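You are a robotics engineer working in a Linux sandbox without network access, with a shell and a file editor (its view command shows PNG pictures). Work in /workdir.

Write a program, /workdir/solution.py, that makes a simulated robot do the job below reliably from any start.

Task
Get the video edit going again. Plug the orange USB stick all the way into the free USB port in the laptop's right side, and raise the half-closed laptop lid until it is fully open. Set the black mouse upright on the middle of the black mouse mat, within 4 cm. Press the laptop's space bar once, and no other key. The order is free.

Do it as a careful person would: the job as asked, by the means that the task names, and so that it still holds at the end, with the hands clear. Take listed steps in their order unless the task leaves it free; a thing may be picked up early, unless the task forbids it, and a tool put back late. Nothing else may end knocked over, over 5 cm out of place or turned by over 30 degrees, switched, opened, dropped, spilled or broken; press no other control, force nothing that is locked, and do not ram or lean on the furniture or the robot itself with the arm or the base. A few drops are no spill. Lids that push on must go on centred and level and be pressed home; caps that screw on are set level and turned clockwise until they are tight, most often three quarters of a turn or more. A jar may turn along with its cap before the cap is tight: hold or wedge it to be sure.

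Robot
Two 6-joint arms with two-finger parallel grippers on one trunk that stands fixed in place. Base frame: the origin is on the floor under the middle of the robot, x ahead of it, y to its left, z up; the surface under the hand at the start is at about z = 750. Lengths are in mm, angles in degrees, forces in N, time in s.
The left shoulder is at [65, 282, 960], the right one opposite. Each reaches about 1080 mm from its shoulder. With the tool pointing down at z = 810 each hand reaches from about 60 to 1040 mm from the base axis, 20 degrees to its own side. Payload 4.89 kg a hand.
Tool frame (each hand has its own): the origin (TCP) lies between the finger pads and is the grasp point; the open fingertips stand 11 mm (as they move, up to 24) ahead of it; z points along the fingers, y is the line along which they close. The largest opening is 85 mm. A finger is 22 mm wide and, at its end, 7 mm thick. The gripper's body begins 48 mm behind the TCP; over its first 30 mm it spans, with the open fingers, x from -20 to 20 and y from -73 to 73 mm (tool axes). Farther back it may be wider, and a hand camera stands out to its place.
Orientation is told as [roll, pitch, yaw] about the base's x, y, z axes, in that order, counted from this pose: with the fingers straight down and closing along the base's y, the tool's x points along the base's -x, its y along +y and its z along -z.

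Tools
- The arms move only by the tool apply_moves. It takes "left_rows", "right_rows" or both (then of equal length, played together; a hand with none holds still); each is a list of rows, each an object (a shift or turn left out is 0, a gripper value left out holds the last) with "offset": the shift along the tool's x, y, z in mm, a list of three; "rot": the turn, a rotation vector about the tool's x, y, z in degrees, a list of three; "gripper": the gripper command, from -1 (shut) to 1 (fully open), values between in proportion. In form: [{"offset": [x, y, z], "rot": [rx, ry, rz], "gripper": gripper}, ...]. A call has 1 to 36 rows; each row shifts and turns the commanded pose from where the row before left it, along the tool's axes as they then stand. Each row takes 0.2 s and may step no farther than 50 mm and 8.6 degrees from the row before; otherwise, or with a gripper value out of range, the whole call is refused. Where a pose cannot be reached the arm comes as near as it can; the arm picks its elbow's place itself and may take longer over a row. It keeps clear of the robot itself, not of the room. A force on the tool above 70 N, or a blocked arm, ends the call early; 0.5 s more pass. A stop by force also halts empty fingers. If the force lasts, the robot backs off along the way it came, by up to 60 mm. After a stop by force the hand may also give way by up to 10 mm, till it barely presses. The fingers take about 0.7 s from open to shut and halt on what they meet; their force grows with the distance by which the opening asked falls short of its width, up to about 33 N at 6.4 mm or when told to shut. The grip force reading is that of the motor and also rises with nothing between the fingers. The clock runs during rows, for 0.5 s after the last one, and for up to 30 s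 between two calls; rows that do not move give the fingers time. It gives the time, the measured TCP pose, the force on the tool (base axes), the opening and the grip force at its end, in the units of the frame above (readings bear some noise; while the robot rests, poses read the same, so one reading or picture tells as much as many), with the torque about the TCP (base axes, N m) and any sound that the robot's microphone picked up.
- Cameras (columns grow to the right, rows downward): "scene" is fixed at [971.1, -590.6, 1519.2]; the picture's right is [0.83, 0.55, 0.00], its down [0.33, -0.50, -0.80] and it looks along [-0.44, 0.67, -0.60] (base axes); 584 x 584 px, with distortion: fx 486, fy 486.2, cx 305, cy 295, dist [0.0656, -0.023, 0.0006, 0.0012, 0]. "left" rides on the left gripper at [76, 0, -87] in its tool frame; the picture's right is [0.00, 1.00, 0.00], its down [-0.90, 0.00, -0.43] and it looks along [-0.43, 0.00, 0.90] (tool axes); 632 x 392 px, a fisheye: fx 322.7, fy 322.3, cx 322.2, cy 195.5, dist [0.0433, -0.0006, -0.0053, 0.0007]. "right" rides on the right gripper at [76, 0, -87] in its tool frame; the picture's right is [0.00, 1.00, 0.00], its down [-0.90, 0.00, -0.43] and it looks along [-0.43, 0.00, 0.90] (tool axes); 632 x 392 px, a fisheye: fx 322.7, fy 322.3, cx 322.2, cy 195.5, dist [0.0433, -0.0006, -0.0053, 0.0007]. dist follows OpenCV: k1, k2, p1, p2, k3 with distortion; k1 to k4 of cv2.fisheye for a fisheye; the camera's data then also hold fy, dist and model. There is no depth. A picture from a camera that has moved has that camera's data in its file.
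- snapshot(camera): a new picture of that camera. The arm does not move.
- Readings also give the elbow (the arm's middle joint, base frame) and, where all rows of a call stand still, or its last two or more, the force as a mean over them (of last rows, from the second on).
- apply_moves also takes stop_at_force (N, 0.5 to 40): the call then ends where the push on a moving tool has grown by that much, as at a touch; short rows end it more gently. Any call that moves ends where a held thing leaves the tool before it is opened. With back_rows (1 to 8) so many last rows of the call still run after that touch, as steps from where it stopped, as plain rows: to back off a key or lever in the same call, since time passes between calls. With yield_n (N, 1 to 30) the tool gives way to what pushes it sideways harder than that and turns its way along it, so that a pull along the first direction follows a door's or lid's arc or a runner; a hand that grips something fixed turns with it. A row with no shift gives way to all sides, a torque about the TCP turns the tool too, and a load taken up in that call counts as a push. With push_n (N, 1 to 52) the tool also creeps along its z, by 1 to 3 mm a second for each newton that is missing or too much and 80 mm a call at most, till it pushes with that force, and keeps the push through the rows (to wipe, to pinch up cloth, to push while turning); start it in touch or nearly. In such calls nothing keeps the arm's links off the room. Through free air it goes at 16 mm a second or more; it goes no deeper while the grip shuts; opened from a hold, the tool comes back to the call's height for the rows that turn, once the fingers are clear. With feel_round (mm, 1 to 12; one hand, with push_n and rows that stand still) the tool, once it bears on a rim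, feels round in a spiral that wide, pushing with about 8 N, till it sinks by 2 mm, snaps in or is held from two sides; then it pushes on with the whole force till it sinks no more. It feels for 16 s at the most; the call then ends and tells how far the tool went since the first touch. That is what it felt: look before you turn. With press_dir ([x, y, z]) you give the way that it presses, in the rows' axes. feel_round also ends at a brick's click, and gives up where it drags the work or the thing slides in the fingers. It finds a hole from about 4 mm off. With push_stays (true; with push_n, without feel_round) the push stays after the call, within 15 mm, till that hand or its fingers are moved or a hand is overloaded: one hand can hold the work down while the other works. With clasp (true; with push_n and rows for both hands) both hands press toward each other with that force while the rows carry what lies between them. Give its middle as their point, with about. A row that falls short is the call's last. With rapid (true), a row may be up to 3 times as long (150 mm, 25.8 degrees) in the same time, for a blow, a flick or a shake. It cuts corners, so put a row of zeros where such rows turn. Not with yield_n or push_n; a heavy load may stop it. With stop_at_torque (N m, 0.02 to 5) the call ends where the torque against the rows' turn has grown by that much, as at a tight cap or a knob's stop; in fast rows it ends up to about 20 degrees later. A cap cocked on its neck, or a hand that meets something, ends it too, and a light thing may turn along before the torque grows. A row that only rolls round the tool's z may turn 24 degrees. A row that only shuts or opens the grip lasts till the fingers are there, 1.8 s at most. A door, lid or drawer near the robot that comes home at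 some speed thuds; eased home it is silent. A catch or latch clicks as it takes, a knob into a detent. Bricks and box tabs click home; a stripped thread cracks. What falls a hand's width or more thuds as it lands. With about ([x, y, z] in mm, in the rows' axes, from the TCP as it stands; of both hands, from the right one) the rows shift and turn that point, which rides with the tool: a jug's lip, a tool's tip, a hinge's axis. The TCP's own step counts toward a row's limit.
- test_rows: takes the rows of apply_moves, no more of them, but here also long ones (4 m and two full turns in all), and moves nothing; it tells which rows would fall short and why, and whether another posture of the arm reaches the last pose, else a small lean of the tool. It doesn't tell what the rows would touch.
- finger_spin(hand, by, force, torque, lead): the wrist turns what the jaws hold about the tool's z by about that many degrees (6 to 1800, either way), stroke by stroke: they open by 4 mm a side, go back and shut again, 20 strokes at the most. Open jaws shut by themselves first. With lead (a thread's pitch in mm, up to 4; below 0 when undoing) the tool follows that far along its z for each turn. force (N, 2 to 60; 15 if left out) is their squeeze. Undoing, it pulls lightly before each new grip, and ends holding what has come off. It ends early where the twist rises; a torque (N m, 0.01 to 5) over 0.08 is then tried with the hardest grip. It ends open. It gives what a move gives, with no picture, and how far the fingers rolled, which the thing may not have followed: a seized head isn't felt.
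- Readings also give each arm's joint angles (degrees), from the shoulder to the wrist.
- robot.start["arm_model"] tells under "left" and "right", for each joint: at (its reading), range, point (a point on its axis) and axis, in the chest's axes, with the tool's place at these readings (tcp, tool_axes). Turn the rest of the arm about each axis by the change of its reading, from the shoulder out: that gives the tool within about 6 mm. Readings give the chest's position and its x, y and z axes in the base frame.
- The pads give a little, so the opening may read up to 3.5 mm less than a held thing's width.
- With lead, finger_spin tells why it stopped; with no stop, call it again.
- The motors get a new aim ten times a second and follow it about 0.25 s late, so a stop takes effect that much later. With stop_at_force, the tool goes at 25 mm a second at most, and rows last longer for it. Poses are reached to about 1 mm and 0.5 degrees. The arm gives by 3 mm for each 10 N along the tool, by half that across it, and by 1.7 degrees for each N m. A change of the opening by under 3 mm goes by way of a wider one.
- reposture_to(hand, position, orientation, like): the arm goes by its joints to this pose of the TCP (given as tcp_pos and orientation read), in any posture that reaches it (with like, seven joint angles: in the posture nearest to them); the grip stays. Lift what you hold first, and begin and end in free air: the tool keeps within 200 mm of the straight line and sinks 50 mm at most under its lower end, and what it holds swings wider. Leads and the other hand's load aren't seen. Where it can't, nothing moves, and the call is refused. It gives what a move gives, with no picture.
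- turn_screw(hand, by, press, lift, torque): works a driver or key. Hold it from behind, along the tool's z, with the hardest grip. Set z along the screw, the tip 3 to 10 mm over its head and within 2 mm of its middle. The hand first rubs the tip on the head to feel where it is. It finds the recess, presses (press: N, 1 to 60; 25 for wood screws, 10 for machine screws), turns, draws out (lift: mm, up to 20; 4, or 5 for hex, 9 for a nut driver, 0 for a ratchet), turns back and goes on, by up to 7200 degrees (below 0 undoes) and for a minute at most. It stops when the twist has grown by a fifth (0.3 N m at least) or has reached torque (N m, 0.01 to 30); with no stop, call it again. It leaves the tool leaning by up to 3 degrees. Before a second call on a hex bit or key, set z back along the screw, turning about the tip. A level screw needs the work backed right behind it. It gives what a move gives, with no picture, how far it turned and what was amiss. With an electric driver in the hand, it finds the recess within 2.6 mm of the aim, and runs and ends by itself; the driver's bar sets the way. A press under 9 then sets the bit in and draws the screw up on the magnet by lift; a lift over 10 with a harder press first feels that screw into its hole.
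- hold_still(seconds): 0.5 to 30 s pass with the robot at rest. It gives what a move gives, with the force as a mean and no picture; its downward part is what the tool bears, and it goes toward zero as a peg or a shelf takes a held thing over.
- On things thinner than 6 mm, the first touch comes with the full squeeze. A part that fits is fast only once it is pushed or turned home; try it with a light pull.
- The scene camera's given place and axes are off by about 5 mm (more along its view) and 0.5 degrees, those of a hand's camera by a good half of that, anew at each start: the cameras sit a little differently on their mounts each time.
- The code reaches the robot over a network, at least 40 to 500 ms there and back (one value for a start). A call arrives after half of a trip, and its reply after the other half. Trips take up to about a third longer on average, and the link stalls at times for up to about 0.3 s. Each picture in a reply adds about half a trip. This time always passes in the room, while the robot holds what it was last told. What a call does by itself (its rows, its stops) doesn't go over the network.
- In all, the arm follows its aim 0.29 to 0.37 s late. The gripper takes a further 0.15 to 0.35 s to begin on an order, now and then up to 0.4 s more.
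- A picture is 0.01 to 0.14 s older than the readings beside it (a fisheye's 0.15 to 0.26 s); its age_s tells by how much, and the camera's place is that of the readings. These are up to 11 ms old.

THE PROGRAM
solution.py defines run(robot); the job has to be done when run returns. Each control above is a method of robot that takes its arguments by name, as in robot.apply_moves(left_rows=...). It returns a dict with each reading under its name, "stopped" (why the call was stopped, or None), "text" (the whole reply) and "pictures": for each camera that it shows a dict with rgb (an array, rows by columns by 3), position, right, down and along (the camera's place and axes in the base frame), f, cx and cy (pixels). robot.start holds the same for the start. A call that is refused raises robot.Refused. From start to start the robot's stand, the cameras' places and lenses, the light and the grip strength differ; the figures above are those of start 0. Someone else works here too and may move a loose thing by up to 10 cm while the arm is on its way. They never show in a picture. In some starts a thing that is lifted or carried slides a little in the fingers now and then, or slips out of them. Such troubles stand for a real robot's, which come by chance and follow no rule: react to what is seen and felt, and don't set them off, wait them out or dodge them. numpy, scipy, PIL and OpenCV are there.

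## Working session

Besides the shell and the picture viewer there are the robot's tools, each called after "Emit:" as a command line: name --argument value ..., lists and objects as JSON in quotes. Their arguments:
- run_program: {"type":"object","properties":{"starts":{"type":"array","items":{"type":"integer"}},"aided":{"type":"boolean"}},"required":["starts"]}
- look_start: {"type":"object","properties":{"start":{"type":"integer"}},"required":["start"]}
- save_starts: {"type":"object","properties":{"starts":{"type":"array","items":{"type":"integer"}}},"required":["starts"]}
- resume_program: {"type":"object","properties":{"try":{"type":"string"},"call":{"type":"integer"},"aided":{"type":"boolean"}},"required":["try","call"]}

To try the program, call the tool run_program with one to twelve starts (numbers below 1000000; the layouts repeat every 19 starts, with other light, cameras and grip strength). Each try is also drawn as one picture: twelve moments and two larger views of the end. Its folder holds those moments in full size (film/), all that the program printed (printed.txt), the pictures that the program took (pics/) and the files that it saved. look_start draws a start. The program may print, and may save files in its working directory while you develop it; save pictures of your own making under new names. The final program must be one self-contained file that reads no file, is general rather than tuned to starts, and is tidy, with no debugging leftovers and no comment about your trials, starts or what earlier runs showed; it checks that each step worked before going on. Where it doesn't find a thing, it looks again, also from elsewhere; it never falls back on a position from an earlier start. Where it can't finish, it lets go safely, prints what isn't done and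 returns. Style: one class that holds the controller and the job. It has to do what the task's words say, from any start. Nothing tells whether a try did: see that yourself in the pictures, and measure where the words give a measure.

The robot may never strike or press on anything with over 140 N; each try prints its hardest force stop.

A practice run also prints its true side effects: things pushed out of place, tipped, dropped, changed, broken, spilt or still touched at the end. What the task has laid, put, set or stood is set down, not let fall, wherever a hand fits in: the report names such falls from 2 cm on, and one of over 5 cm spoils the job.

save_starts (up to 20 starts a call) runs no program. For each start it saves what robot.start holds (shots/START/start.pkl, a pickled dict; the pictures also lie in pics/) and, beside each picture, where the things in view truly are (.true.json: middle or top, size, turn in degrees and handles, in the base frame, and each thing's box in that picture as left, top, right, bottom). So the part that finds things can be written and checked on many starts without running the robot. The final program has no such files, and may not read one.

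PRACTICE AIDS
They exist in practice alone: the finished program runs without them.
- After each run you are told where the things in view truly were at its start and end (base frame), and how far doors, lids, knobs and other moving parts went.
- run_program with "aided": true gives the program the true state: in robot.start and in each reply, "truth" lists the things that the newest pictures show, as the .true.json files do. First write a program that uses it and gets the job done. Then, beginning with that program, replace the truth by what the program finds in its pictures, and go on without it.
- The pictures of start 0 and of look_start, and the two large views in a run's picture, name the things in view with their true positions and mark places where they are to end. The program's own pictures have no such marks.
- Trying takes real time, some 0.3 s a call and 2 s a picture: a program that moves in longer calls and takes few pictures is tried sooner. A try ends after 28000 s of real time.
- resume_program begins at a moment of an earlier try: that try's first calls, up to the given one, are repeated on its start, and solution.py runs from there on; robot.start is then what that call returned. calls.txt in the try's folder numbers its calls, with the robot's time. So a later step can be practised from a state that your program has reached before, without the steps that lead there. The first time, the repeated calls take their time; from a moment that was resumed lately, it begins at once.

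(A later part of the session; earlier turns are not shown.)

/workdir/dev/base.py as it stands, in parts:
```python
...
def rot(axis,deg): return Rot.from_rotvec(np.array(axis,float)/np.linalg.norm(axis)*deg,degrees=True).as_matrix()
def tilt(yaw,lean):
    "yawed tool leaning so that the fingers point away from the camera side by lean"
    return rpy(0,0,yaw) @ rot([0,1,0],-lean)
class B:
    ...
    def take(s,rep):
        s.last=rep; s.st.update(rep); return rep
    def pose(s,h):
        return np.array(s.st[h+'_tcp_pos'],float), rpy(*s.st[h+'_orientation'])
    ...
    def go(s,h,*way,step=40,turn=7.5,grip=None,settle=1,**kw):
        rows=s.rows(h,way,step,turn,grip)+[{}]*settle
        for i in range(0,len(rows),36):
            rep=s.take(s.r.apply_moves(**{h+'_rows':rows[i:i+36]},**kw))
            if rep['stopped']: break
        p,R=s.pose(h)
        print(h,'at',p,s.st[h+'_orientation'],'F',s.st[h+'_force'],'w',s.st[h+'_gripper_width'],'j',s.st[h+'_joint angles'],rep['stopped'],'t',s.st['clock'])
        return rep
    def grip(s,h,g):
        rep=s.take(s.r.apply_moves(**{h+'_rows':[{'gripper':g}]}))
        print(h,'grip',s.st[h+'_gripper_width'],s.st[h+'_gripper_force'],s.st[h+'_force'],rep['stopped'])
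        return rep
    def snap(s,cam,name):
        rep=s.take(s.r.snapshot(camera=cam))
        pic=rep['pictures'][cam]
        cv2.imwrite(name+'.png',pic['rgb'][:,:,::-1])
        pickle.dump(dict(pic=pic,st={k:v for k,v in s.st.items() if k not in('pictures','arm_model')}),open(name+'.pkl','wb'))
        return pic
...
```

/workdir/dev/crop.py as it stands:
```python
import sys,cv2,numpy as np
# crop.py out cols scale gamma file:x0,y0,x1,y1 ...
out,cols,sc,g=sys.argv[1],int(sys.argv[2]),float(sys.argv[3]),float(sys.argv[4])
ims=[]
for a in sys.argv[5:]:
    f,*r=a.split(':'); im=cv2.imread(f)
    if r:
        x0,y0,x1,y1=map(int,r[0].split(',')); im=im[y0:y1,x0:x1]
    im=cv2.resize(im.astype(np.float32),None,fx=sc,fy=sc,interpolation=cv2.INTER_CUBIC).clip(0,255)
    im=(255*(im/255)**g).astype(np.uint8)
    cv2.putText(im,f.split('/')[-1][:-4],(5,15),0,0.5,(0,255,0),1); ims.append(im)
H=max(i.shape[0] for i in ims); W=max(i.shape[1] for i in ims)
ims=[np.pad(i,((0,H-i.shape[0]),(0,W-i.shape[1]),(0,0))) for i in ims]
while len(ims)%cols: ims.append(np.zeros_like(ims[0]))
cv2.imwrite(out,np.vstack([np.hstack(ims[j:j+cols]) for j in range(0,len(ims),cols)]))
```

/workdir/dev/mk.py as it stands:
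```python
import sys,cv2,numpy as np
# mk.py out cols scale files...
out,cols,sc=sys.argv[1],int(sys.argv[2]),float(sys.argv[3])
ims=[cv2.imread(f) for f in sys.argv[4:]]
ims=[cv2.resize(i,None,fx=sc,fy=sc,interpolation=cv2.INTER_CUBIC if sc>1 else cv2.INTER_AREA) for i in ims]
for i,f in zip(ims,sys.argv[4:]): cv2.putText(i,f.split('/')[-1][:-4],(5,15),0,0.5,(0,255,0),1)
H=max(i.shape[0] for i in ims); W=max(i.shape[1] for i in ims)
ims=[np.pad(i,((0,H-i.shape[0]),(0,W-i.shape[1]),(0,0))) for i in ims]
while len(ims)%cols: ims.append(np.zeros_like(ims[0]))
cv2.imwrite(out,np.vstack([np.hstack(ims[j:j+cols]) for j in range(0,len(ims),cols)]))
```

View /tmp/v.png

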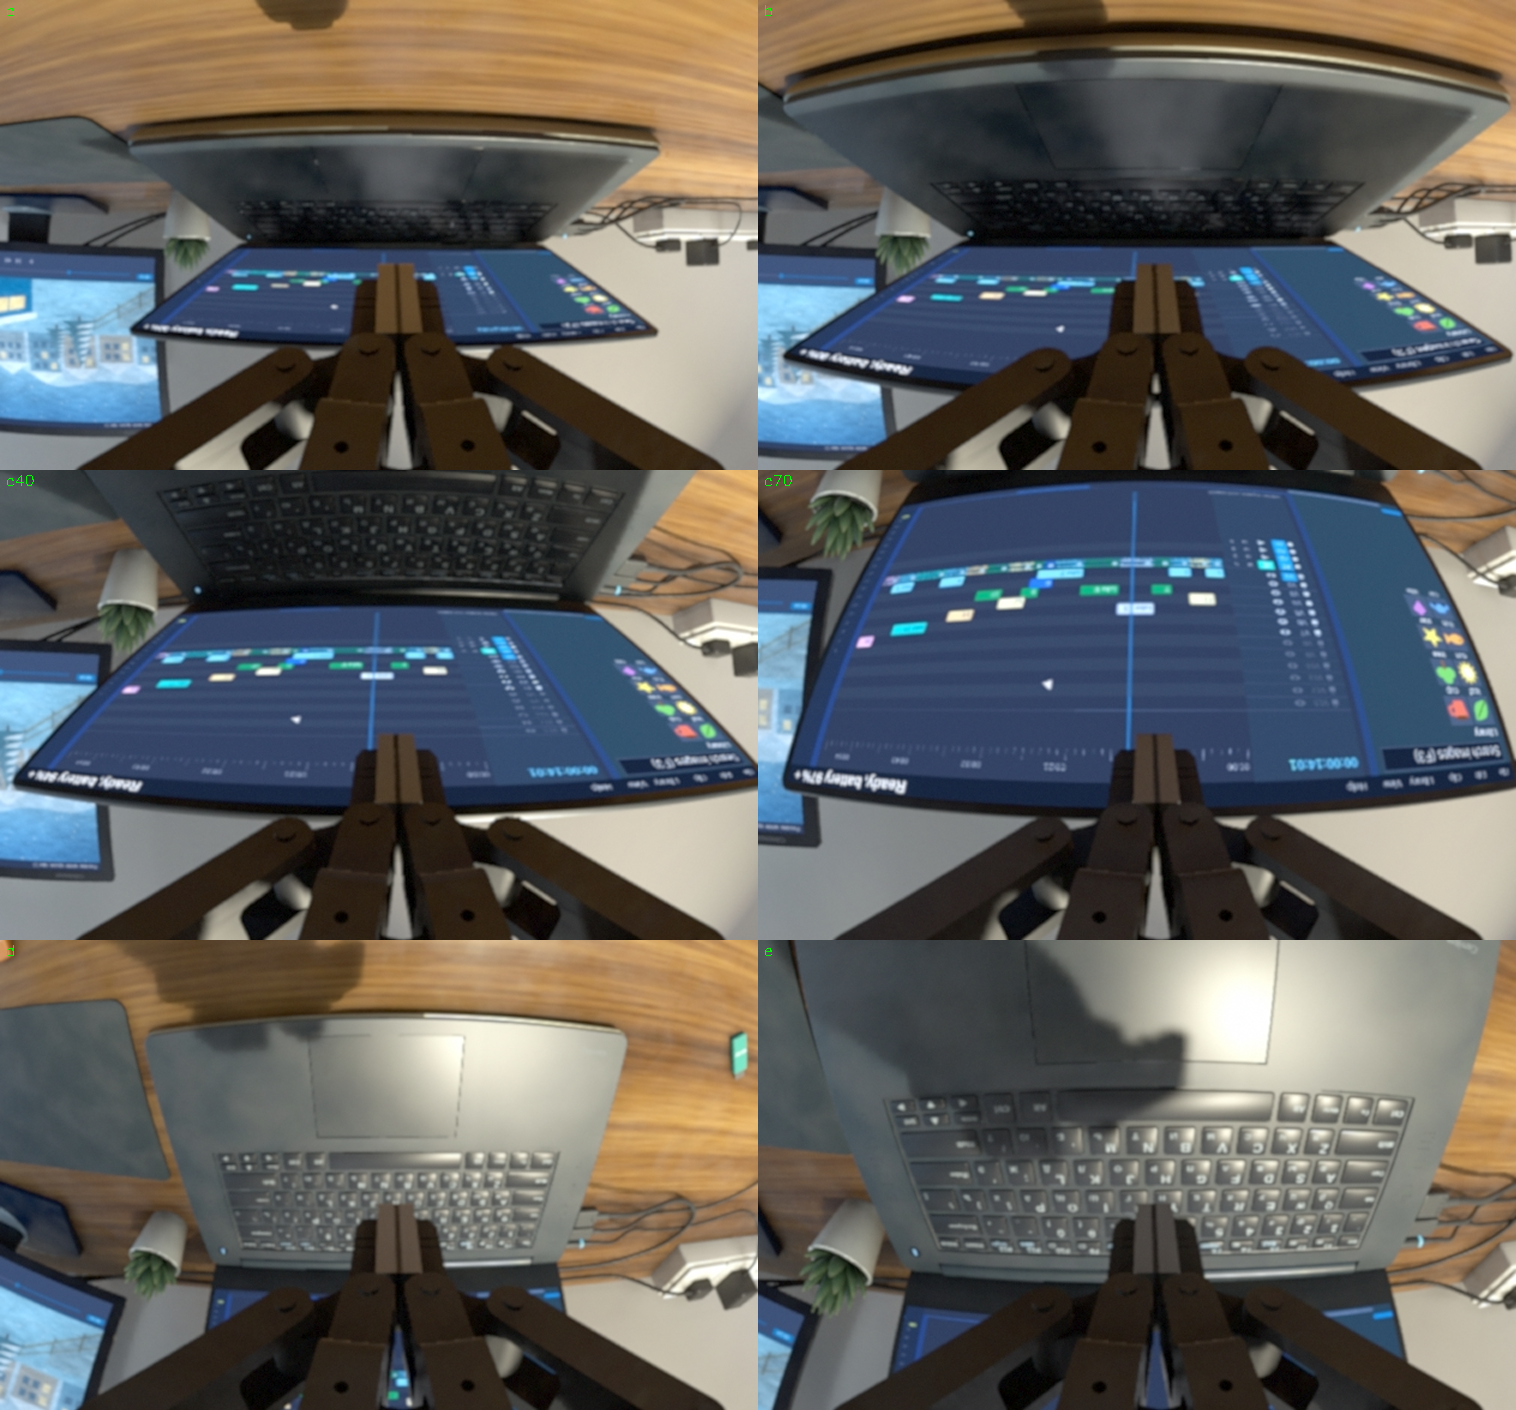

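```bash
cd /workdir; cat > dev/e4.py <<'E'
np.set_printoptions(suppress=True,precision=2)
def T(rep,n): return [t for t in rep['truth'] if t['name']==n]
def run(robot):
    b=B(robot)
    R=tilt(0,60)
    piv=np.array([926,250,809.])
    def tcp(a,r=215):
        a=np.radians(a); return piv+r*np.array([-np.cos(a),0,np.sin(a)])-R@np.array([-11,0,24.])
    for a in np.arange(102,135,1.5):
        b.go('left',(tcp(a),R),step=10,settle=3)
        print('   a',a)
        if np.linalg.norm(b.st['left_force'])>6: break
    b.snap('scene','s'); print(T(b.last,'laptop lid'))
    p,R=b.pose('left')
    b.go('left',(p+[-60,0,0],R),([700,250,950],tilt(0,20)))
    b.snap('left','d'); print(T(b.last,'laptop lid'),T(b.last,'laptop'))
    R=tilt(0,40)
    n=np.array([-np.sin(np.radians(12)),0,np.cos(np.radians(12))])
    key=np.array([808.5,257,789])
    tip=R@np.array([11,0,24.])
    b.go('left',(key+n*15-tip,R))
    b.snap('left','e')
    r=b.go('left',(key-n*4-tip,R),step=1,stop_at_force=2.0,settle=0)
    print(r['text'])
    b.snap('left','f');print(T(b.last,'space bar'))
    b.go('left',(key+n*30-tip,R),([700,250,950],tilt(0,50)))
    b.snap('left','g')
E
cat dev/base.py dev/e4.py > solution.py
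```

```text
(no output)
```

Emit:
resume_program --try "runs/004_start0" --call 63 --aided true

```text
start 0: the program ran to its end; ended at 143 s after 31 calls; force stops 0; side effects: none; picture: runs/005_start0/film.png
truly, at the start (base frame, mm): usb stick middle [587.0, -50.0, 754.0], turned 90.0 degrees; laptop lid middle [827.0, 250.0, 850.0], turned to 30.0 degrees (shut 0.0, open 108.0); computer mouse middle [485.0, -200.0, 761.0], turned -90.0 degrees; mouse mat top [751.0, -99.0, 753.0], turned -99.0 degrees; mouse battery cover middle [461.0, -200.0, 775.0], turned -90.0 degrees; main mouse button middle [515.0, -186.0, 775.0], slid to -0.0 (shut 0.0, open 1.0); scroll wheel middle [517.0, -200.0, 775.0], turned to -0.0 degrees (shut 0.0, open 360.0)
truly, at the end (base frame, mm): usb stick middle [587.0, -50.0, 754.0], turned 90.0 degrees; laptop lid middle [991.0, 250.0, 894.0], turned to 134.4 degrees (shut 0.0, open 108.0); computer mouse middle [485.0, -200.0, 761.0], turned -90.0 degrees; mouse mat top [751.0, -99.0, 753.0], turned -99.0 degrees; space bar middle [809.0, 257.0, 788.0], slid to -0.0 (shut 0.0, open 1.0); touchpad middle [750.0, 250.0, 776.0], slid to -0.0 (shut 0.0, open 1.0); laptop middle [816.0, 250.0, 781.0], turned -90.0 degrees; second alt key middle [809.0, 194.0, 788.0], slid to -0.0 (shut 0.0, open 1.0); letter n key middle [828.0, 245.0, 792.0], slid to -0.0 (shut 0.0, open 1.0); letter b key middle [828.0, 264.0, 792.0], slid to -0.0 (shut 0.0, open 1.0); letter m key middle [828.0, 227.0, 792.0], slid to -0.0 (shut 0.0, open 1.0); letter v key middle [828.0, 282.0, 792.0], slid to -0.0 (shut 0.0, open 1.0); alt key middle [809.0, 320.0, 788.0], slid to -0.0 (shut 0.0, open 1.0); comma key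 middle [828.0, 208.0, 792.0], slid to -0.0 (shut 0.0, open 1.0); second control key middle [809.0, 175.0, 788.0], slid to -0.0 (shut 0.0, open 1.0); letter c key middle [828.0, 301.0, 792.0], slid to -0.0 (shut 0.0, open 1.0)
truly, parts that move: laptop lid turns from 0 (shut) to 108 (open) degrees: 30 at the start, 30 to 135 on the way, 134.4 at the end; main mouse button slides from 0 (shut) to 1 (open) mm: -0 at the start, -0 to -0 on the way, -0 at the end; scroll wheel turns from 0 (shut) to 360 (open) degrees: -0 at the start, -0 to -0 on the way, -0 at the end; touchpad slides from 0 (shut) to 1 (open) mm: -0 at the start, -0 to -0 on the way, -0 at the end; right arrow key slides from 0 (shut) to 1 (open) mm: -0 at the start, -0 to -0 on the way, -0 at the end; end key slides from 0 (shut) to 1 (open) mm: -0 at the start, -0 to -0 on the way, -0 at the end; second shift key slides from 0 (shut) to 1 (open) mm: -0 at the start, -0 to -0 on the way, -0 at the end; space bar slides from 0 (shut) to 1 (open) mm: -0 at the start, -0 to 1.3 on the way, -0 at the end
e t 130.0
   a 132.0
left at [1047.8  249.1  966.8] [-0.3, -59.8, 0.8] F [-2.9, 1.8, 3.0] w 0.2 j [2.8, 62.3, 0.0, 51.1, 173.1, 92.8, 1.8] None t 131.5
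   a 133.5
[{'name': 'laptop lid', 'centre': [1010.0, 250.0, 881.0], 'handles': [[1090.0, 250.0, 972.0]], 'moves': 'turns', 'axis': [0.0, 1.0, 0.0], 'pivot': [934.0, 250.0, 806.0], 'now': 135.0, 'shut_open': [0.0, 108.0]}]
left at [703.  251.4 949.7] [0.2, -19.9, -0.2] F [0.2, -0.5, 0.1] w 0.2 j [3.5, 20.4, 0.0, 102.9, 143.2, 91.4, 3.1] None t 134.6
[{'name': 'laptop lid', 'centre': [991.0, 250.0, 894.0], 'handles': [[1057.0, 250.0, 996.0]], 'moves': 'turns', 'axis': [0.0, 1.0, 0.0], 'pivot': [927.0, 250.0, 809.0], 'now': 134.4, 'shut_open': [0.0, 108.0]}] [{'name': 'laptop', 'centre': [816.0, 250.0, 781.0], 'size': [357.0, 232.0, 19.0], 'yaw': -90.0, 'tilt': 12, 'foot_top_z': [748.0, 814.0]}]
left at [797.4 257.6 831.1] [-0.3, -39.8, 0.2] F [0.0, 0.1, 1.1] w 0.2 j [2.7, 42.5, 0.0, 102.4, 184.6, 91.5, 2.2] None t 136.4
left at [801.2 256.6 813. ] [0.1, -40.2, -0.1] F [-0.3, -1.1, 1.0] w 0.2 j [2.8, 45.0, 0.0, 101.6, 186.8, 91.9, 2.1] stopped in row 19 (left hand): the force on the tool changed by as much as was asked; the commanded pose now lies on the row's line, as far along as the tool got t 140.9
clock: 140.9
left_tcp_pos: [801.2, 256.6, 813.0]
left_orientation: [0.1, -40.2, -0.1]
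left_force: [-0.3, -1.1, 1.0]
left_ft_torque: [0.01, 0.0, 0.01]
left_gripper_width: 0.2
left_gripper_force: 22.4
left_joint angles: [2.8, 45.0, 0.0, 101.6, 186.8, 91.9, 2.1]
left_elbow: [363.6, 398.2, 1260.2]
right_tcp_pos: [462.6, -105.0, 1210.5]
right_orientation: [0.0, 0.0, 0.0]
right_force: [-0.3, 0.3, -0.1]
right_ft_torque: [-0.03, -0.01, -0.01]
right_gripper_width: 85.2
right_gripper_force: 0.0
right_joint angles: [22.8, 1.0, 0.0, 79.1, 80.1, 90.0, 22.9]
right_elbow: [64.7, -410.4, 1385.1]
left joints allow a turn about the tool's z of: [170.0, -170.0]
chest position: [0.1, -0.1, 960.0]
chest axes: [[1.0, 0.0, 0.0], [0.0, 1.0, 0.0], [0.0, 0.0, 1.0]]
heard: click
stopped in row 19 (left hand): the force on the tool changed by as much as was asked; the commanded pose now lies on the row's line, as far along as the tool got
[{'name': 'space bar', 'centre': [810.0, 257.0, 787.0], 'handles': [[809.0, 257.0, 788.0]], 'moves': 'slides', 'axis': [0.2, 0.0, -0.98], 'now': 1.3, 'shut_open': [0.0, 1.0]}]
left at [699.3 249.5 951.8] [0.4, -50.1, -0.4] F [0.8, 0.3, -0.2] w 0.2 j [4.6, 23.9, 0.0, 120.3, 194.3, 93.6, 2.7] None t 142.9
```

```bash
cd /workdir/runs/005_start0; grep -B1 -E "^   a" printed.txt | grep -v '^--' | paste - - | sed -E 's/ w .*None//' | cut -c1-120; python3 ../../dev/crop.py /tmp/v.png 2 1.1 0.7 s.png:150,150,584,542 d.png e.png f.png g.png
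```

```text
left at [ 944.1  250.2 1022. ] [-0.2, -59.6, 0.1] F [-1.6, -0.2, -0.2] t 100.1	   a 102.0
left at [ 950.4  249.5 1020.3] [-0.5, -60.4, 0.4] F [-1.2, 0.2, 1.0] t 101.6	   a 103.5
left at [ 955.   249.6 1020.3] [0.4, -60.1, -0.3] F [-2.3, 0.5, 0.7] t 103.1	   a 105.0
left at [ 960.5  251.2 1017.1] [-0.2, -59.6, 0.1] F [-2.1, 0.2, -0.1] t 104.6	   a 106.5
left at [ 966.5  250.3 1017.1] [0.4, -60.1, -0.3] F [-2.1, 0.8, 0.4] t 106.1	   a 108.0
left at [ 971.5  249.8 1013.1] [-0.2, -59.7, 0.2] F [0.1, 0.1, -0.1] t 107.6	   a 109.5
left at [ 976.8  251.2 1011.7] [0.4, -60.1, -0.3] F [-0.2, 0.9, 0.3] t 109.1	   a 111.0
left at [ 982.6  249.  1009.7] [-1.0, -60.0, 0.9] F [-0.5, 0.1, 0.6] t 110.6	   a 112.5
left at [ 987.2  251.  1007.9] [0.4, -60.2, -0.3] F [-0.8, 0.0, -0.3] t 112.1	   a 114.0
left at [ 992.3  250.7 1005.4] [0.4, -60.2, -0.3] F [-1.4, 0.7, 0.9] t 113.6	   a 115.5
left at [ 997.6  249.5 1002.7] [-0.2, -59.7, -0.3] F [0.4, -0.4, 0.2] t 115.1	   a 117.0
left at [1002.9  248.9 1001.5] [-0.2, -59.8, 0.2] F [-1.0, -0.5, 0.2] t 116.6	   a 118.5
left at [1006.1  250.7  997. ] [0.4, -60.2, -0.3] F [-0.3, -0.9, 0.3] t 118.1	   a 120.0
left at [1011.6  249.5  994.7] [-0.2, -59.8, 0.2] F [-0.1, 0.5, 1.9] t 119.6	   a 121.5
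left at [1018.3  250.7  992.4] [0.4, -60.2, -0.3] F [0.2, 0.3, -0.7] t 121.0	   a 123.0
left at [1020.7  249.2  988. ] [-1.0, -60.0, 0.9] F [-0.2, -1.0, 0.5] t 122.5	   a 124.5
left at [1025.3  249.4  985.7] [0.3, -60.0, -0.3] F [-3.7, -2.0, 2.4] t 124.0	   a 126.0
left at [1029.7  249.5  983.1] [0.4, -60.0, -0.3] F [-5.0, 0.2, 1.4] t 125.5	   a 127.5
left at [1035.4  250.6  978.7] [-0.2, -59.9, 0.1] F [-2.9, 0.0, 4.7] t 127.0	   a 129.0
left at [1039.   250.8  976. ] [-0.3, -59.9, 0.2] F [-2.3, -0.7, 3.8] t 128.5	   a 130.5
left at [1043.   251.3  970.8] [0.3, -60.5, -0.3] F [-2.6, -0.7, 3.2] t 130.0	   a 132.0
left at [1047.8  249.1  966.8] [-0.3, -59.8, 0.8] F [-2.9, 1.8, 3.0] t 131.5	   a 133.5
```

View /tmp/v.png

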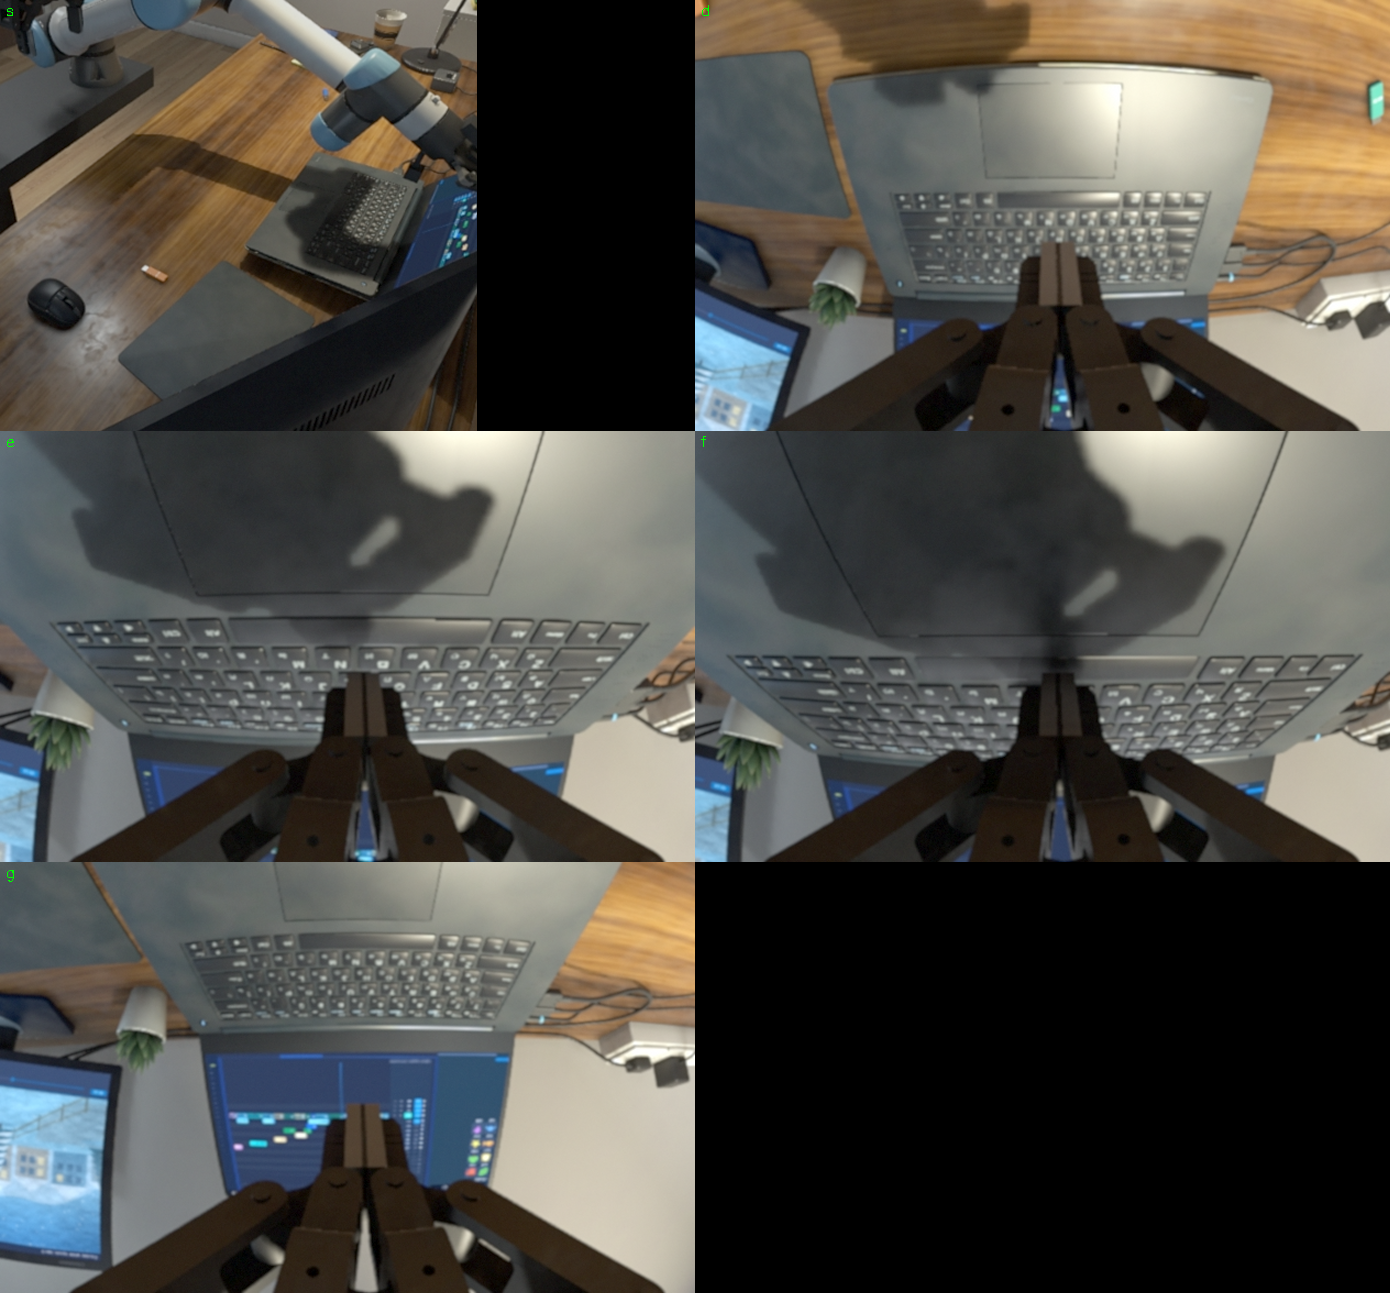

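```bash
cd /workdir; tail -3 runs/005_start0/calls.txt; cat > dev/e5.py <<'E'
np.set_printoptions(suppress=True,precision=2)
def T(rep,n): return [t for t in rep['truth'] if t['name']==n]
def extra(r): print('   >>',[l for l in r['text'].split('\n') if not l.startswith(('left','right_','chest','clock','right joints'))], r['right_ft_torque'])
def run(robot):
    b=B(robot)
    b.go('left',([500,350,1000],tilt(0,0)))
    R=tilt(179.9,0)
    b.go('right',([560,-60,1000],tilt(90,0)),([594,-50,830],R),grip=0)
    b.snap('right','a')
    b.go('right',([594,-50,790],R),settle=2)
    b.snap('right','b')
    b.go('right',([594,-50,775.3],R),step=5,settle=2)
    b.grip('right',-1)
    b.snap('right','c'); print(T(b.last,'usb stick'))
    p,Q=b.pose('right')
    tip=Q.T@(np.array([561.5,-50,754])-p); print('tip',tip)
    b.go('right',([594,-50,795],R))
    b.snap('right','d'); print(T(b.last,'usb stick'))
    R=rot([0,1,0],-12)@tilt(90,0)
    port=np.array([826.5,71.5,787.7])
    b.go('right',([720,-20,795],tilt(90,0)),(port+[0,-30,0]-R@tip,R))
    b.snap('right','e'); print(T(b.last,'usb stick'),T(b.last,'right usb port'))
    b.go('right',(port+[0,-5,0]-R@tip,R),settle=2)
    b.snap('right','f'); print(T(b.last,'usb stick'),T(b.last,'right usb port'))
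    r=b.go('right',(port+[0,12,0]-R@tip,R),step=1,stop_at_force=6); extra(r)
    b.snap('right','g'); print(T(b.last,'usb stick'),T(b.last,'right usb port'))
    r=b.take(robot.apply_moves(right_rows=[{}]*5,push_n=12,press_dir=[-1,0,0],feel_round=3)); extra(r)
    print(r['right_tcp_pos'],r['right_force'],r['right_orientation'])
    b.snap('right','h'); print(T(b.last,'usb stick'),T(b.last,'right usb port'),T(b.last,'laptop'))
E
cat dev/base.py dev/e5.py > solution.py
```

```text
92 140.9 s snapshot
93 142.9 s apply_moves
94 142.9 s snapshot
```

Emit:
resume_program --try "runs/005_start0" --call 93 --aided true

```text
start 0: the program ran to its end; ended at 170 s after 18 calls; force stops 0; side effects: stick is still touched; picture: runs/006_start0/film.png
truly, at the start (base frame, mm): usb stick middle [587.0, -50.0, 754.0], turned 90.0 degrees; laptop lid middle [827.0, 250.0, 850.0], turned to 30.0 degrees (shut 0.0, open 108.0); computer mouse middle [485.0, -200.0, 761.0], turned -90.0 degrees; mouse mat top [751.0, -99.0, 753.0], turned -99.0 degrees; mouse battery cover middle [461.0, -200.0, 775.0], turned -90.0 degrees; main mouse button middle [515.0, -186.0, 775.0], slid to -0.0 (shut 0.0, open 1.0); scroll wheel middle [517.0, -200.0, 775.0], turned to -0.0 degrees (shut 0.0, open 360.0)
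truly, at the end (base frame, mm): usb stick middle [828.0, 51.0, 788.0], turned 0.0 degrees; laptop lid middle [992.0, 250.0, 893.0], turned to 135.0 degrees (shut 0.0, open 108.0); computer mouse middle [485.0, -200.0, 761.0], turned -90.0 degrees; mouse mat top [751.0, -99.0, 753.0], turned -99.0 degrees; space bar middle [809.0, 257.0, 788.0], slid to -0.0 (shut 0.0, open 1.0); end key middle [814.0, 120.0, 789.0], slid to -0.0 (shut 0.0, open 1.0); backslash key middle [865.0, 125.0, 800.0], slid to -0.0 (shut 0.0, open 1.0); enter key middle [847.0, 132.0, 796.0], slid to -0.0 (shut 0.0, open 1.0); second shift key middle [828.0, 136.0, 792.0], slid to -0.0 (shut 0.0, open 1.0); up arrow key middle [814.0, 139.0, 789.0], slid to -0.0 (shut 0.0, open 1.0); laptop power button middle [908.0, 90.0, 810.0], slid to -0.0 (shut 0.0, open 1.0); backspace key middle [884.0, 129.0, 803.0], slid to -0.0 (shut 0.0, open 1.0); delete key middle [900.0, 120.0, 807.0], slid to -0.0 (shut 0.0, open 1.0); right bracket key middle [865.0, 148.0, 800.0], slid to -0.0 (shut 0.0, open 1.0); apostrophe key middle [847.0, 162.0, 796.0], slid to -0.0 (shut 0.0, open 1.0); insert key middle [899.0, 139.0, 807.0], slid to -0.0 (shut 0.0, open 1.0)
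truly, parts that move: laptop lid turns from 0 (shut) to 108 (open) degrees: 30 at the start, 30 to 135 on the way, 135 at the end; main mouse button slides from 0 (shut) to 1 (open) mm: -0 at the start, -0 to -0 on the way, -0 at the end; scroll wheel turns from 0 (shut) to 360 (open) degrees: -0 at the start, -0 to -0 on the way, -0 at the end; space bar slides from 0 (shut) to 1 (open) mm: -0 at the start, -0 to 1.3 on the way, -0 at the end; eject key slides from 0 (shut) to 1 (open) mm: -0 at the start, -0 to -0 on the way, -0 at the end; export key slides from 0 (shut) to 1 (open) mm: -0 at the start, -0 to -0 on the way, -0 at the end; backup key slides from 0 (shut) to 1 (open) mm: -0 at the start, -0 to -0 on the way, -0 at the end; import key slides from 0 (shut) to 1 (open) mm: -0 at the start, -0 to -0 on the way, -0 at the end
 None t 154.2
right grip 16.8 32.9 [-0.6, -0.5, -0.1] None
[{'name': 'usb stick', 'centre': [587.0, -51.0, 754.0], 'size': [17.0, 8.0, 51.0], 'yaw': 90.0, 'tilt': 90, 'foot_top_z': [750.0, 758.0]}]
tip [-31.48  -0.55  21.69]
right at [593.9 -50.3 793.8] [0.2, -0.2, -179.7] F [-0.2, -0.2, -1.3] w 16.8 j [22.9, 36.0, 0.0, 96.9, 132.7, 90.1, -157.4] None t 157.4
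[{'name': 'usb stick', 'centre': [587.0, -50.0, 772.0], 'size': [17.0, 8.0, 51.0], 'yaw': 90.0, 'tilt': 90, 'foot_top_z': [768.0, 776.0]}]
right at [819.6   8.8 810.3] [-12.1, -0.3, 89.5] F [0.8, 0.4, 0.0] w 16.8 j [21.8, 58.0, 0.0, 55.9, 125.2, 94.3, -68.1] None t 161.6
[{'name': 'usb stick', 'centre': [824.0, 15.0, 789.0], 'size': [17.0, 8.0, 51.0], 'yaw': 0.0, 'tilt': 90, 'foot_top_z': [783.0, 795.0]}] [{'name': 'right usb port', 'centre': [828.0, 76.0, 787.0], 'size': [15.0, 6.0, 9.0], 'yaw': 0.0, 'tilt': 90, 'foot_top_z': [783.0, 792.0]}]
right at [821.4  35.9 807.7] [-11.7, 0.0, 90.1] F [0.5, -0.5, 0.2] w 16.8 j [23.5, 60.8, 0.0, 50.3, 121.9, 94.6, -67.0] None t 163.0
[{'name': 'usb stick', 'centre': [826.0, 42.0, 786.0], 'size': [17.0, 8.0, 51.0], 'yaw': 0.0, 'tilt': 90, 'foot_top_z': [780.0, 792.0]}] [{'name': 'right usb port', 'centre': [828.0, 76.0, 787.0], 'size': [15.0, 6.0, 9.0], 'yaw': 0.0, 'tilt': 90, 'foot_top_z': [783.0, 792.0]}]
right at [821.9  39.8 808.4] [-11.7, 0.2, 90.0] F [0.7, -1.5, 0.4] w 16.8 j [23.8, 61.2, 0.0, 49.3, 121.2, 94.9, -66.7] stopped in row 9 (right hand): the force on the tool changed by as much as was asked; the commanded pose now lies on the row's line, as far along as the tool got t 165.4
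   >> ["stopped in row 9 (right hand): the force on the tool changed by as much as was asked; the commanded pose now lies on the row's line, as far along as the tool got"] [0.0, 0.0, 0.01]
[{'name': 'usb stick', 'centre': [826.0, 46.0, 787.0], 'size': [17.0, 8.0, 51.0], 'yaw': 0.0, 'tilt': 90, 'foot_top_z': [781.0, 793.0]}] [{'name': 'right usb port', 'centre': [827.0, 76.0, 787.0], 'size': [15.0, 6.0, 9.0], 'yaw': 0.0, 'tilt': 90, 'foot_top_z': [783.0, 792.0]}]
   >> ['the right tool went since the first touch: [1.1, 5.4, 1.0]', 'stopped in row 5 (right hand): it sank and bears again, or is held from two sides; the commanded pose is now the measured one'] [-0.06, -0.01, -0.03]
[823.0, 45.3, 809.6] [0.5, -0.7, 0.0] [-11.9, 1.7, 89.4]
[{'name': 'usb stick', 'centre': [828.0, 51.0, 788.0], 'size': [17.0, 8.0, 51.0], 'yaw': 0.0, 'tilt': 89, 'foot_top_z': [782.0, 794.0]}] [] []
```

```bash
cd /workdir/runs/006_start0; tail -19 calls.txt | tr '\n' ';'; python3 ../../dev/crop.py /tmp/v.png 4 2 0.6 {a,b,c,d,e,f,g,h}.png:210,110,430,392
```

```text
93 142.8 s apply_moves;94 145.1 s apply_moves;95 150.8 s apply_moves;96 150.8 s snapshot;97 152.4 s apply_moves;98 152.5 s snapshot;99 154.2 s apply_moves;100 156.2 s apply_moves;101 156.2 s snapshot;102 157.4 s apply_moves;103 157.4 s snapshot;104 161.6 s apply_moves;105 161.6 s snapshot;106 163.0 s apply_moves;107 163.0 s snapshot;108 165.4 s apply_moves;109 165.4 s snapshot;110 169.6 s apply_moves;111 169.6 s snapshot;
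```

View /tmp/v.png

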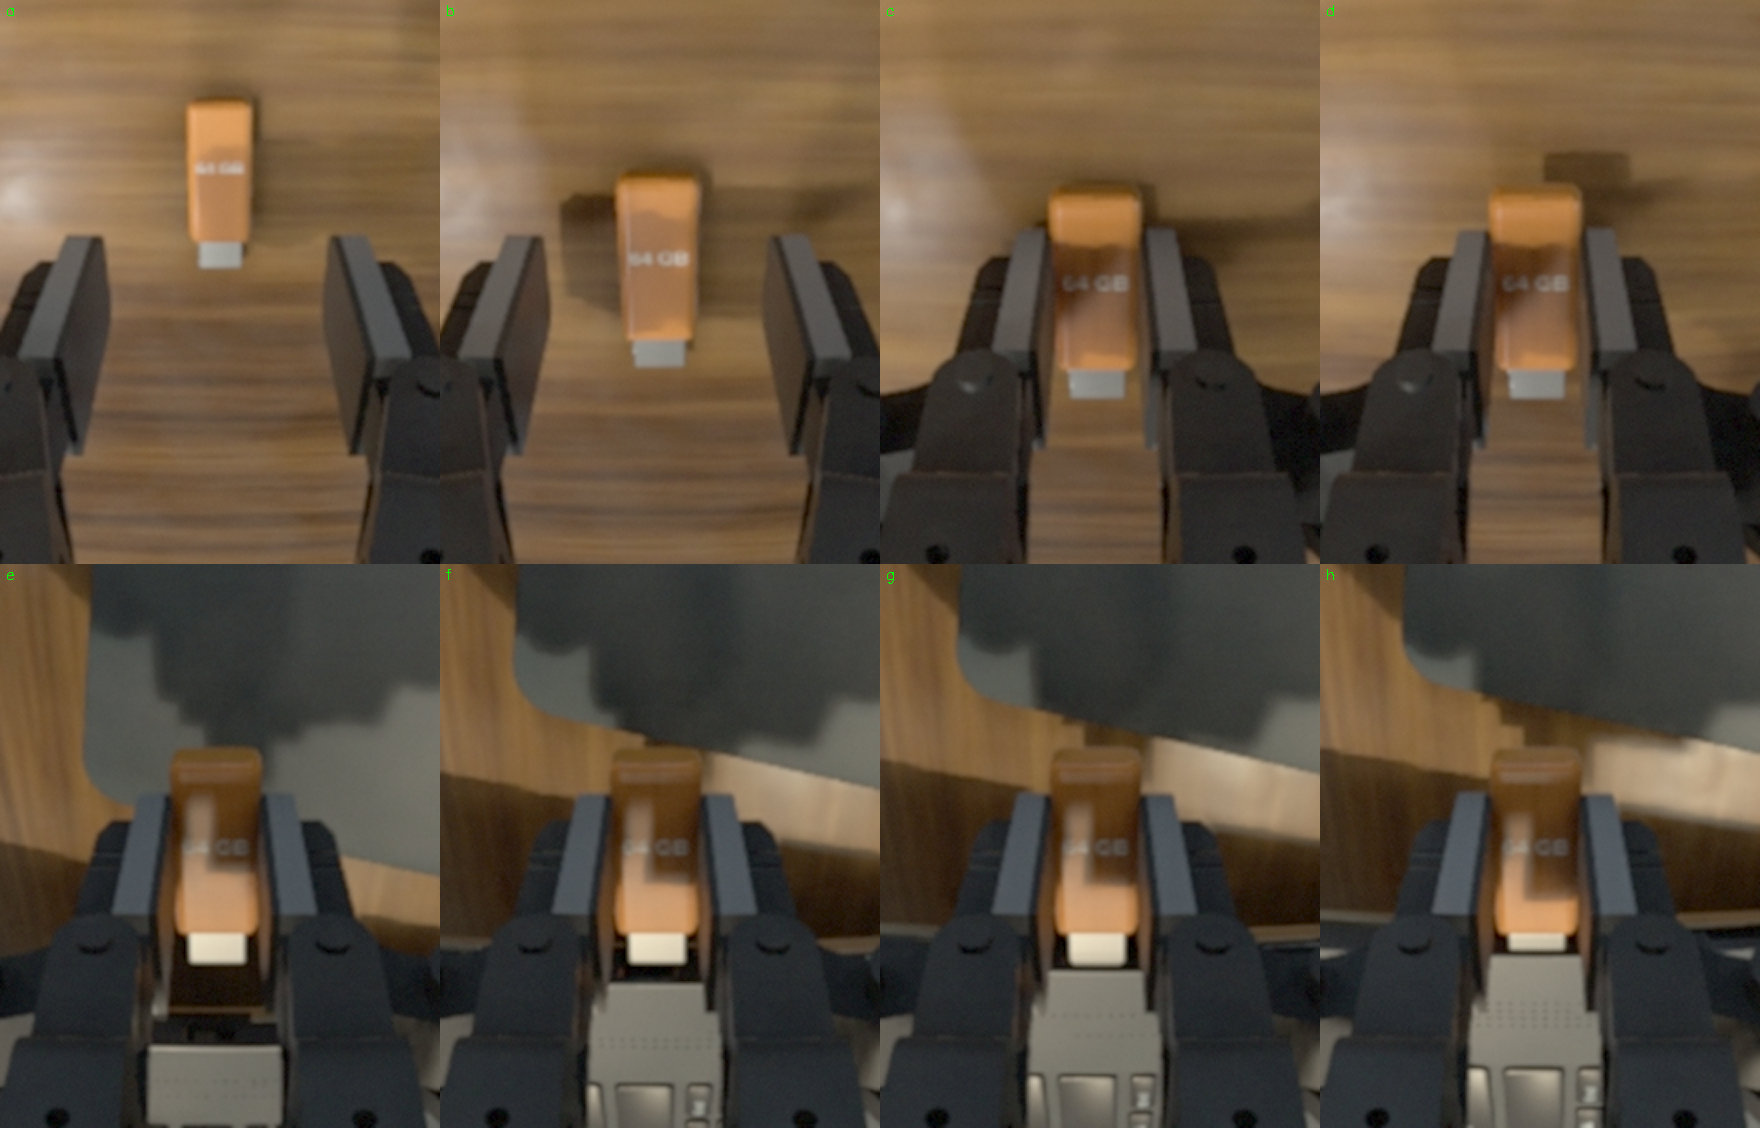

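```bash
cd /workdir; cat > dev/e6.py <<'E'
np.set_printoptions(suppress=True,precision=2)
def T(rep,n): return [(t['centre'],t.get('yaw'),t.get('tilt')) for t in rep['truth'] if t['name']==n]
def extra(r): print('   >>',[l[:90] for l in r['text'].split('\n') if not l.startswith(('left','right_','chest','clock','right joints'))], r['right_ft_torque'])
def run(robot):
    b=B(robot)
    for i in range(12):
        r=b.take(robot.apply_moves(right_rows=[{'offset':[-1,0,0]},{},{},{}])); 
        print(i,r['right_tcp_pos'],r['right_force'],r['right_orientation'],end=''); extra(r)
        if i%2: 
            b.snap('right','p%d'%i); b.snap('left','l'); print(T(b.last,'usb stick'),T(b.last,'laptop'))
        if r['right_force'][1]<-22: break
    b.grip('right',0)
    p,R=b.pose('right')
    b.go('right',(p-R[:,2]*50,R))
    b.snap('right','q'); print(T(b.last,'usb stick'),T(b.last,'right usb port'),T(b.last,'laptop'))
    b.go('left',([700,250,950],tilt(0,50)),grip=1)
    b.snap('left','g')
E
cat dev/base.py dev/e6.py > solution.py
```

```text
(no output)
```

Emit:
resume_program --try "runs/006_start0" --call 110 --aided true

```text
start 0: the program ran to its end; ended at 195 s after 29 calls; force stops 0; side effects: none; picture: runs/007_start0/film.png
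truly, at the start (base frame, mm): usb stick middle [587.0, -50.0, 754.0], turned 90.0 degrees; laptop lid middle [827.0, 250.0, 850.0], turned to 30.0 degrees (shut 0.0, open 108.0); computer mouse middle [485.0, -200.0, 761.0], turned -90.0 degrees; mouse mat top [751.0, -99.0, 753.0], turned -99.0 degrees; mouse battery cover middle [461.0, -200.0, 775.0], turned -90.0 degrees; main mouse button middle [515.0, -186.0, 775.0], slid to -0.0 (shut 0.0, open 1.0); scroll wheel middle [517.0, -200.0, 775.0], turned to -0.0 degrees (shut 0.0, open 360.0)
truly, at the end (base frame, mm): usb stick middle [828.0, 58.0, 788.0], turned 0.0 degrees; laptop lid middle [992.0, 254.0, 893.0], turned to 135.0 degrees (shut 0.0, open 108.0); computer mouse middle [485.0, -200.0, 761.0], turned -90.0 degrees; mouse mat top [751.0, -99.0, 753.0], turned -99.0 degrees; space bar middle [809.0, 260.0, 788.0], slid to -0.0 (shut 0.0, open 1.0); end key middle [814.0, 123.0, 789.0], slid to -0.0 (shut 0.0, open 1.0); right arrow key middle [805.0, 123.0, 787.0], slid to -0.0 (shut 0.0, open 1.0); enter key middle [847.0, 135.0, 796.0], slid to -0.0 (shut 0.0, open 1.0); backslash key middle [865.0, 128.0, 800.0], slid to -0.0 (shut 0.0, open 1.0); second shift key middle [828.0, 139.0, 792.0], slid to -0.0 (shut 0.0, open 1.0); up arrow key middle [814.0, 141.0, 789.0], slid to -0.0 (shut 0.0, open 1.0); down arrow key middle [805.0, 141.0, 787.0], slid to -0.0 (shut 0.0, open 1.0); laptop power button middle [909.0, 93.0, 809.0], slid to -0.0 (shut 0.0, open 1.0); backspace key middle [884.0, 132.0, 803.0], slid to -0.0 (shut 0.0, open 1.0); delete key middle [900.0, 123.0, 807.0], slid to -0.0 (shut 0.0, open 1.0); right bracket key middle [865.0, 151.0, 800.0], slid to -0.0 (shut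 0.0, open 1.0)
truly, parts that move: laptop lid turns from 0 (shut) to 108 (open) degrees: 30 at the start, 30 to 135 on the way, 135 at the end; main mouse button slides from 0 (shut) to 1 (open) mm: -0 at the start, -0 to -0 on the way, -0 at the end; scroll wheel turns from 0 (shut) to 360 (open) degrees: -0 at the start, -0 to -0 on the way, -0 at the end; space bar slides from 0 (shut) to 1 (open) mm: -0 at the start, -0 to -0 on the way, -0 at the end; touchpad slides from 0 (shut) to 1 (open) mm: -0 at the start, -0 to -0 on the way, -0 at the end; second alt key slides from 0 (shut) to 1 (open) mm: -0 at the start, -0 to -0 on the way, -0 at the end; letter n key slides from 0 (shut) to 1 (open) mm: -0 at the start, -0 to -0 on the way, -0 at the end; letter b key slides from 0 (shut) to 1 (open) mm: -0 at the start, -0 to -0 on the way, -0 at the end
0 [823.3, 45.4, 809.8] [-2.6, -4.2, 1.6] [-11.7, 2.4, 90.0]   >> [] [-0.04, 0.03, 0.03]
1 [823.3, 45.5, 809.8] [-1.6, -4.0, 0.7] [-11.7, 2.4, 90.0]   >> [] [-0.08, 0.05, 0.03]
[([828.0, 51.0, 788.0], 1.0, 88)] []
2 [823.3, 45.6, 809.9] [-1.0, -6.7, 1.0] [-11.7, 2.6, 89.9]   >> [] [-0.1, 0.02, 0.0]
3 [823.7, 45.8, 809.9] [-3.5, -6.7, 1.8] [-11.6, 2.6, 90.0]   >> [] [-0.14, 0.08, 0.07]
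[([828.0, 51.0, 788.0], 1.0, 88)] []
4 [824.0, 46.3, 810.1] [-2.6, -7.9, 1.0] [-11.6, 2.8, 89.9]   >> [] [-0.17, 0.04, 0.04]
5 [824.0, 46.8, 810.2] [-2.5, -12.8, 0.9] [-11.6, 3.0, 89.9]   >> [] [-0.24, 0.11, 0.01]
[([828.0, 52.0, 789.0], 1.0, 87)] []
6 [824.2, 48.7, 810.0] [-0.9, -9.8, 0.4] [-11.7, 2.8, 89.9]   >> [] [-0.17, 0.01, -0.02]
7 [824.2, 50.4, 810.0] [1.0, -9.6, 2.7] [-11.8, 2.8, 89.8]   >> ['heard: snap'] [-0.15, -0.02, -0.05]
[([829.0, 56.0, 788.0], 0.0, 87)] []
8 [824.0, 50.7, 810.0] [1.1, -8.1, 0.4] [-11.9, 2.8, 89.7]   >> [] [-0.18, -0.02, -0.05]
9 [824.1, 51.4, 810.0] [-0.8, -10.7, 2.0] [-11.8, 2.8, 89.8]   >> [] [-0.14, 0.01, 0.0]
[([828.0, 57.0, 788.0], 0.0, 88)] []
10 [823.9, 51.7, 810.0] [0.6, -9.1, 1.8] [-11.9, 2.7, 89.8]   >> [] [-0.15, -0.02, -0.08]
11 [823.9, 52.4, 809.8] [0.8, -13.0, 2.2] [-11.8, 2.9, 89.7]   >> [] [-0.2, 0.01, -0.05]
[([828.0, 58.0, 788.0], 0.0, 87)] []
right grip 43.0 0.1 [-0.8, -0.1, -0.6] None
right at [812.4  60.5 859.6] [-11.6, 2.5, 89.7] F [0.5, -0.4, 0.3] w 43.0 j [25.9, 60.0, 0.0, 43.6, 113.0, 97.3, -64.7] None t 192.8
[([828.0, 58.0, 788.0], 0.0, 87)] [] []
left at [702.  251.  949.3] [0.0, -49.9, 0.2] F [-0.1, 0.6, 0.7] w 85.2 j [4.4, 24.4, 0.0, 120.0, 194.2, 93.6, 3.0] None t 195.2
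```

```bash
cd /workdir/runs/007_start0; python3 ../../dev/crop.py /tmp/v.png 4 2 0.6 {p1,p5,p7,p11}.png:210,190,430,392;  python3 ../../dev/crop.py /tmp/v2.png 2 1.4 0.7 q.png g.png; python3 ../../dev/mk.py /tmp/v.png 1 1 /tmp/v.png /tmp/v2.png
```

```text
(no output)
```

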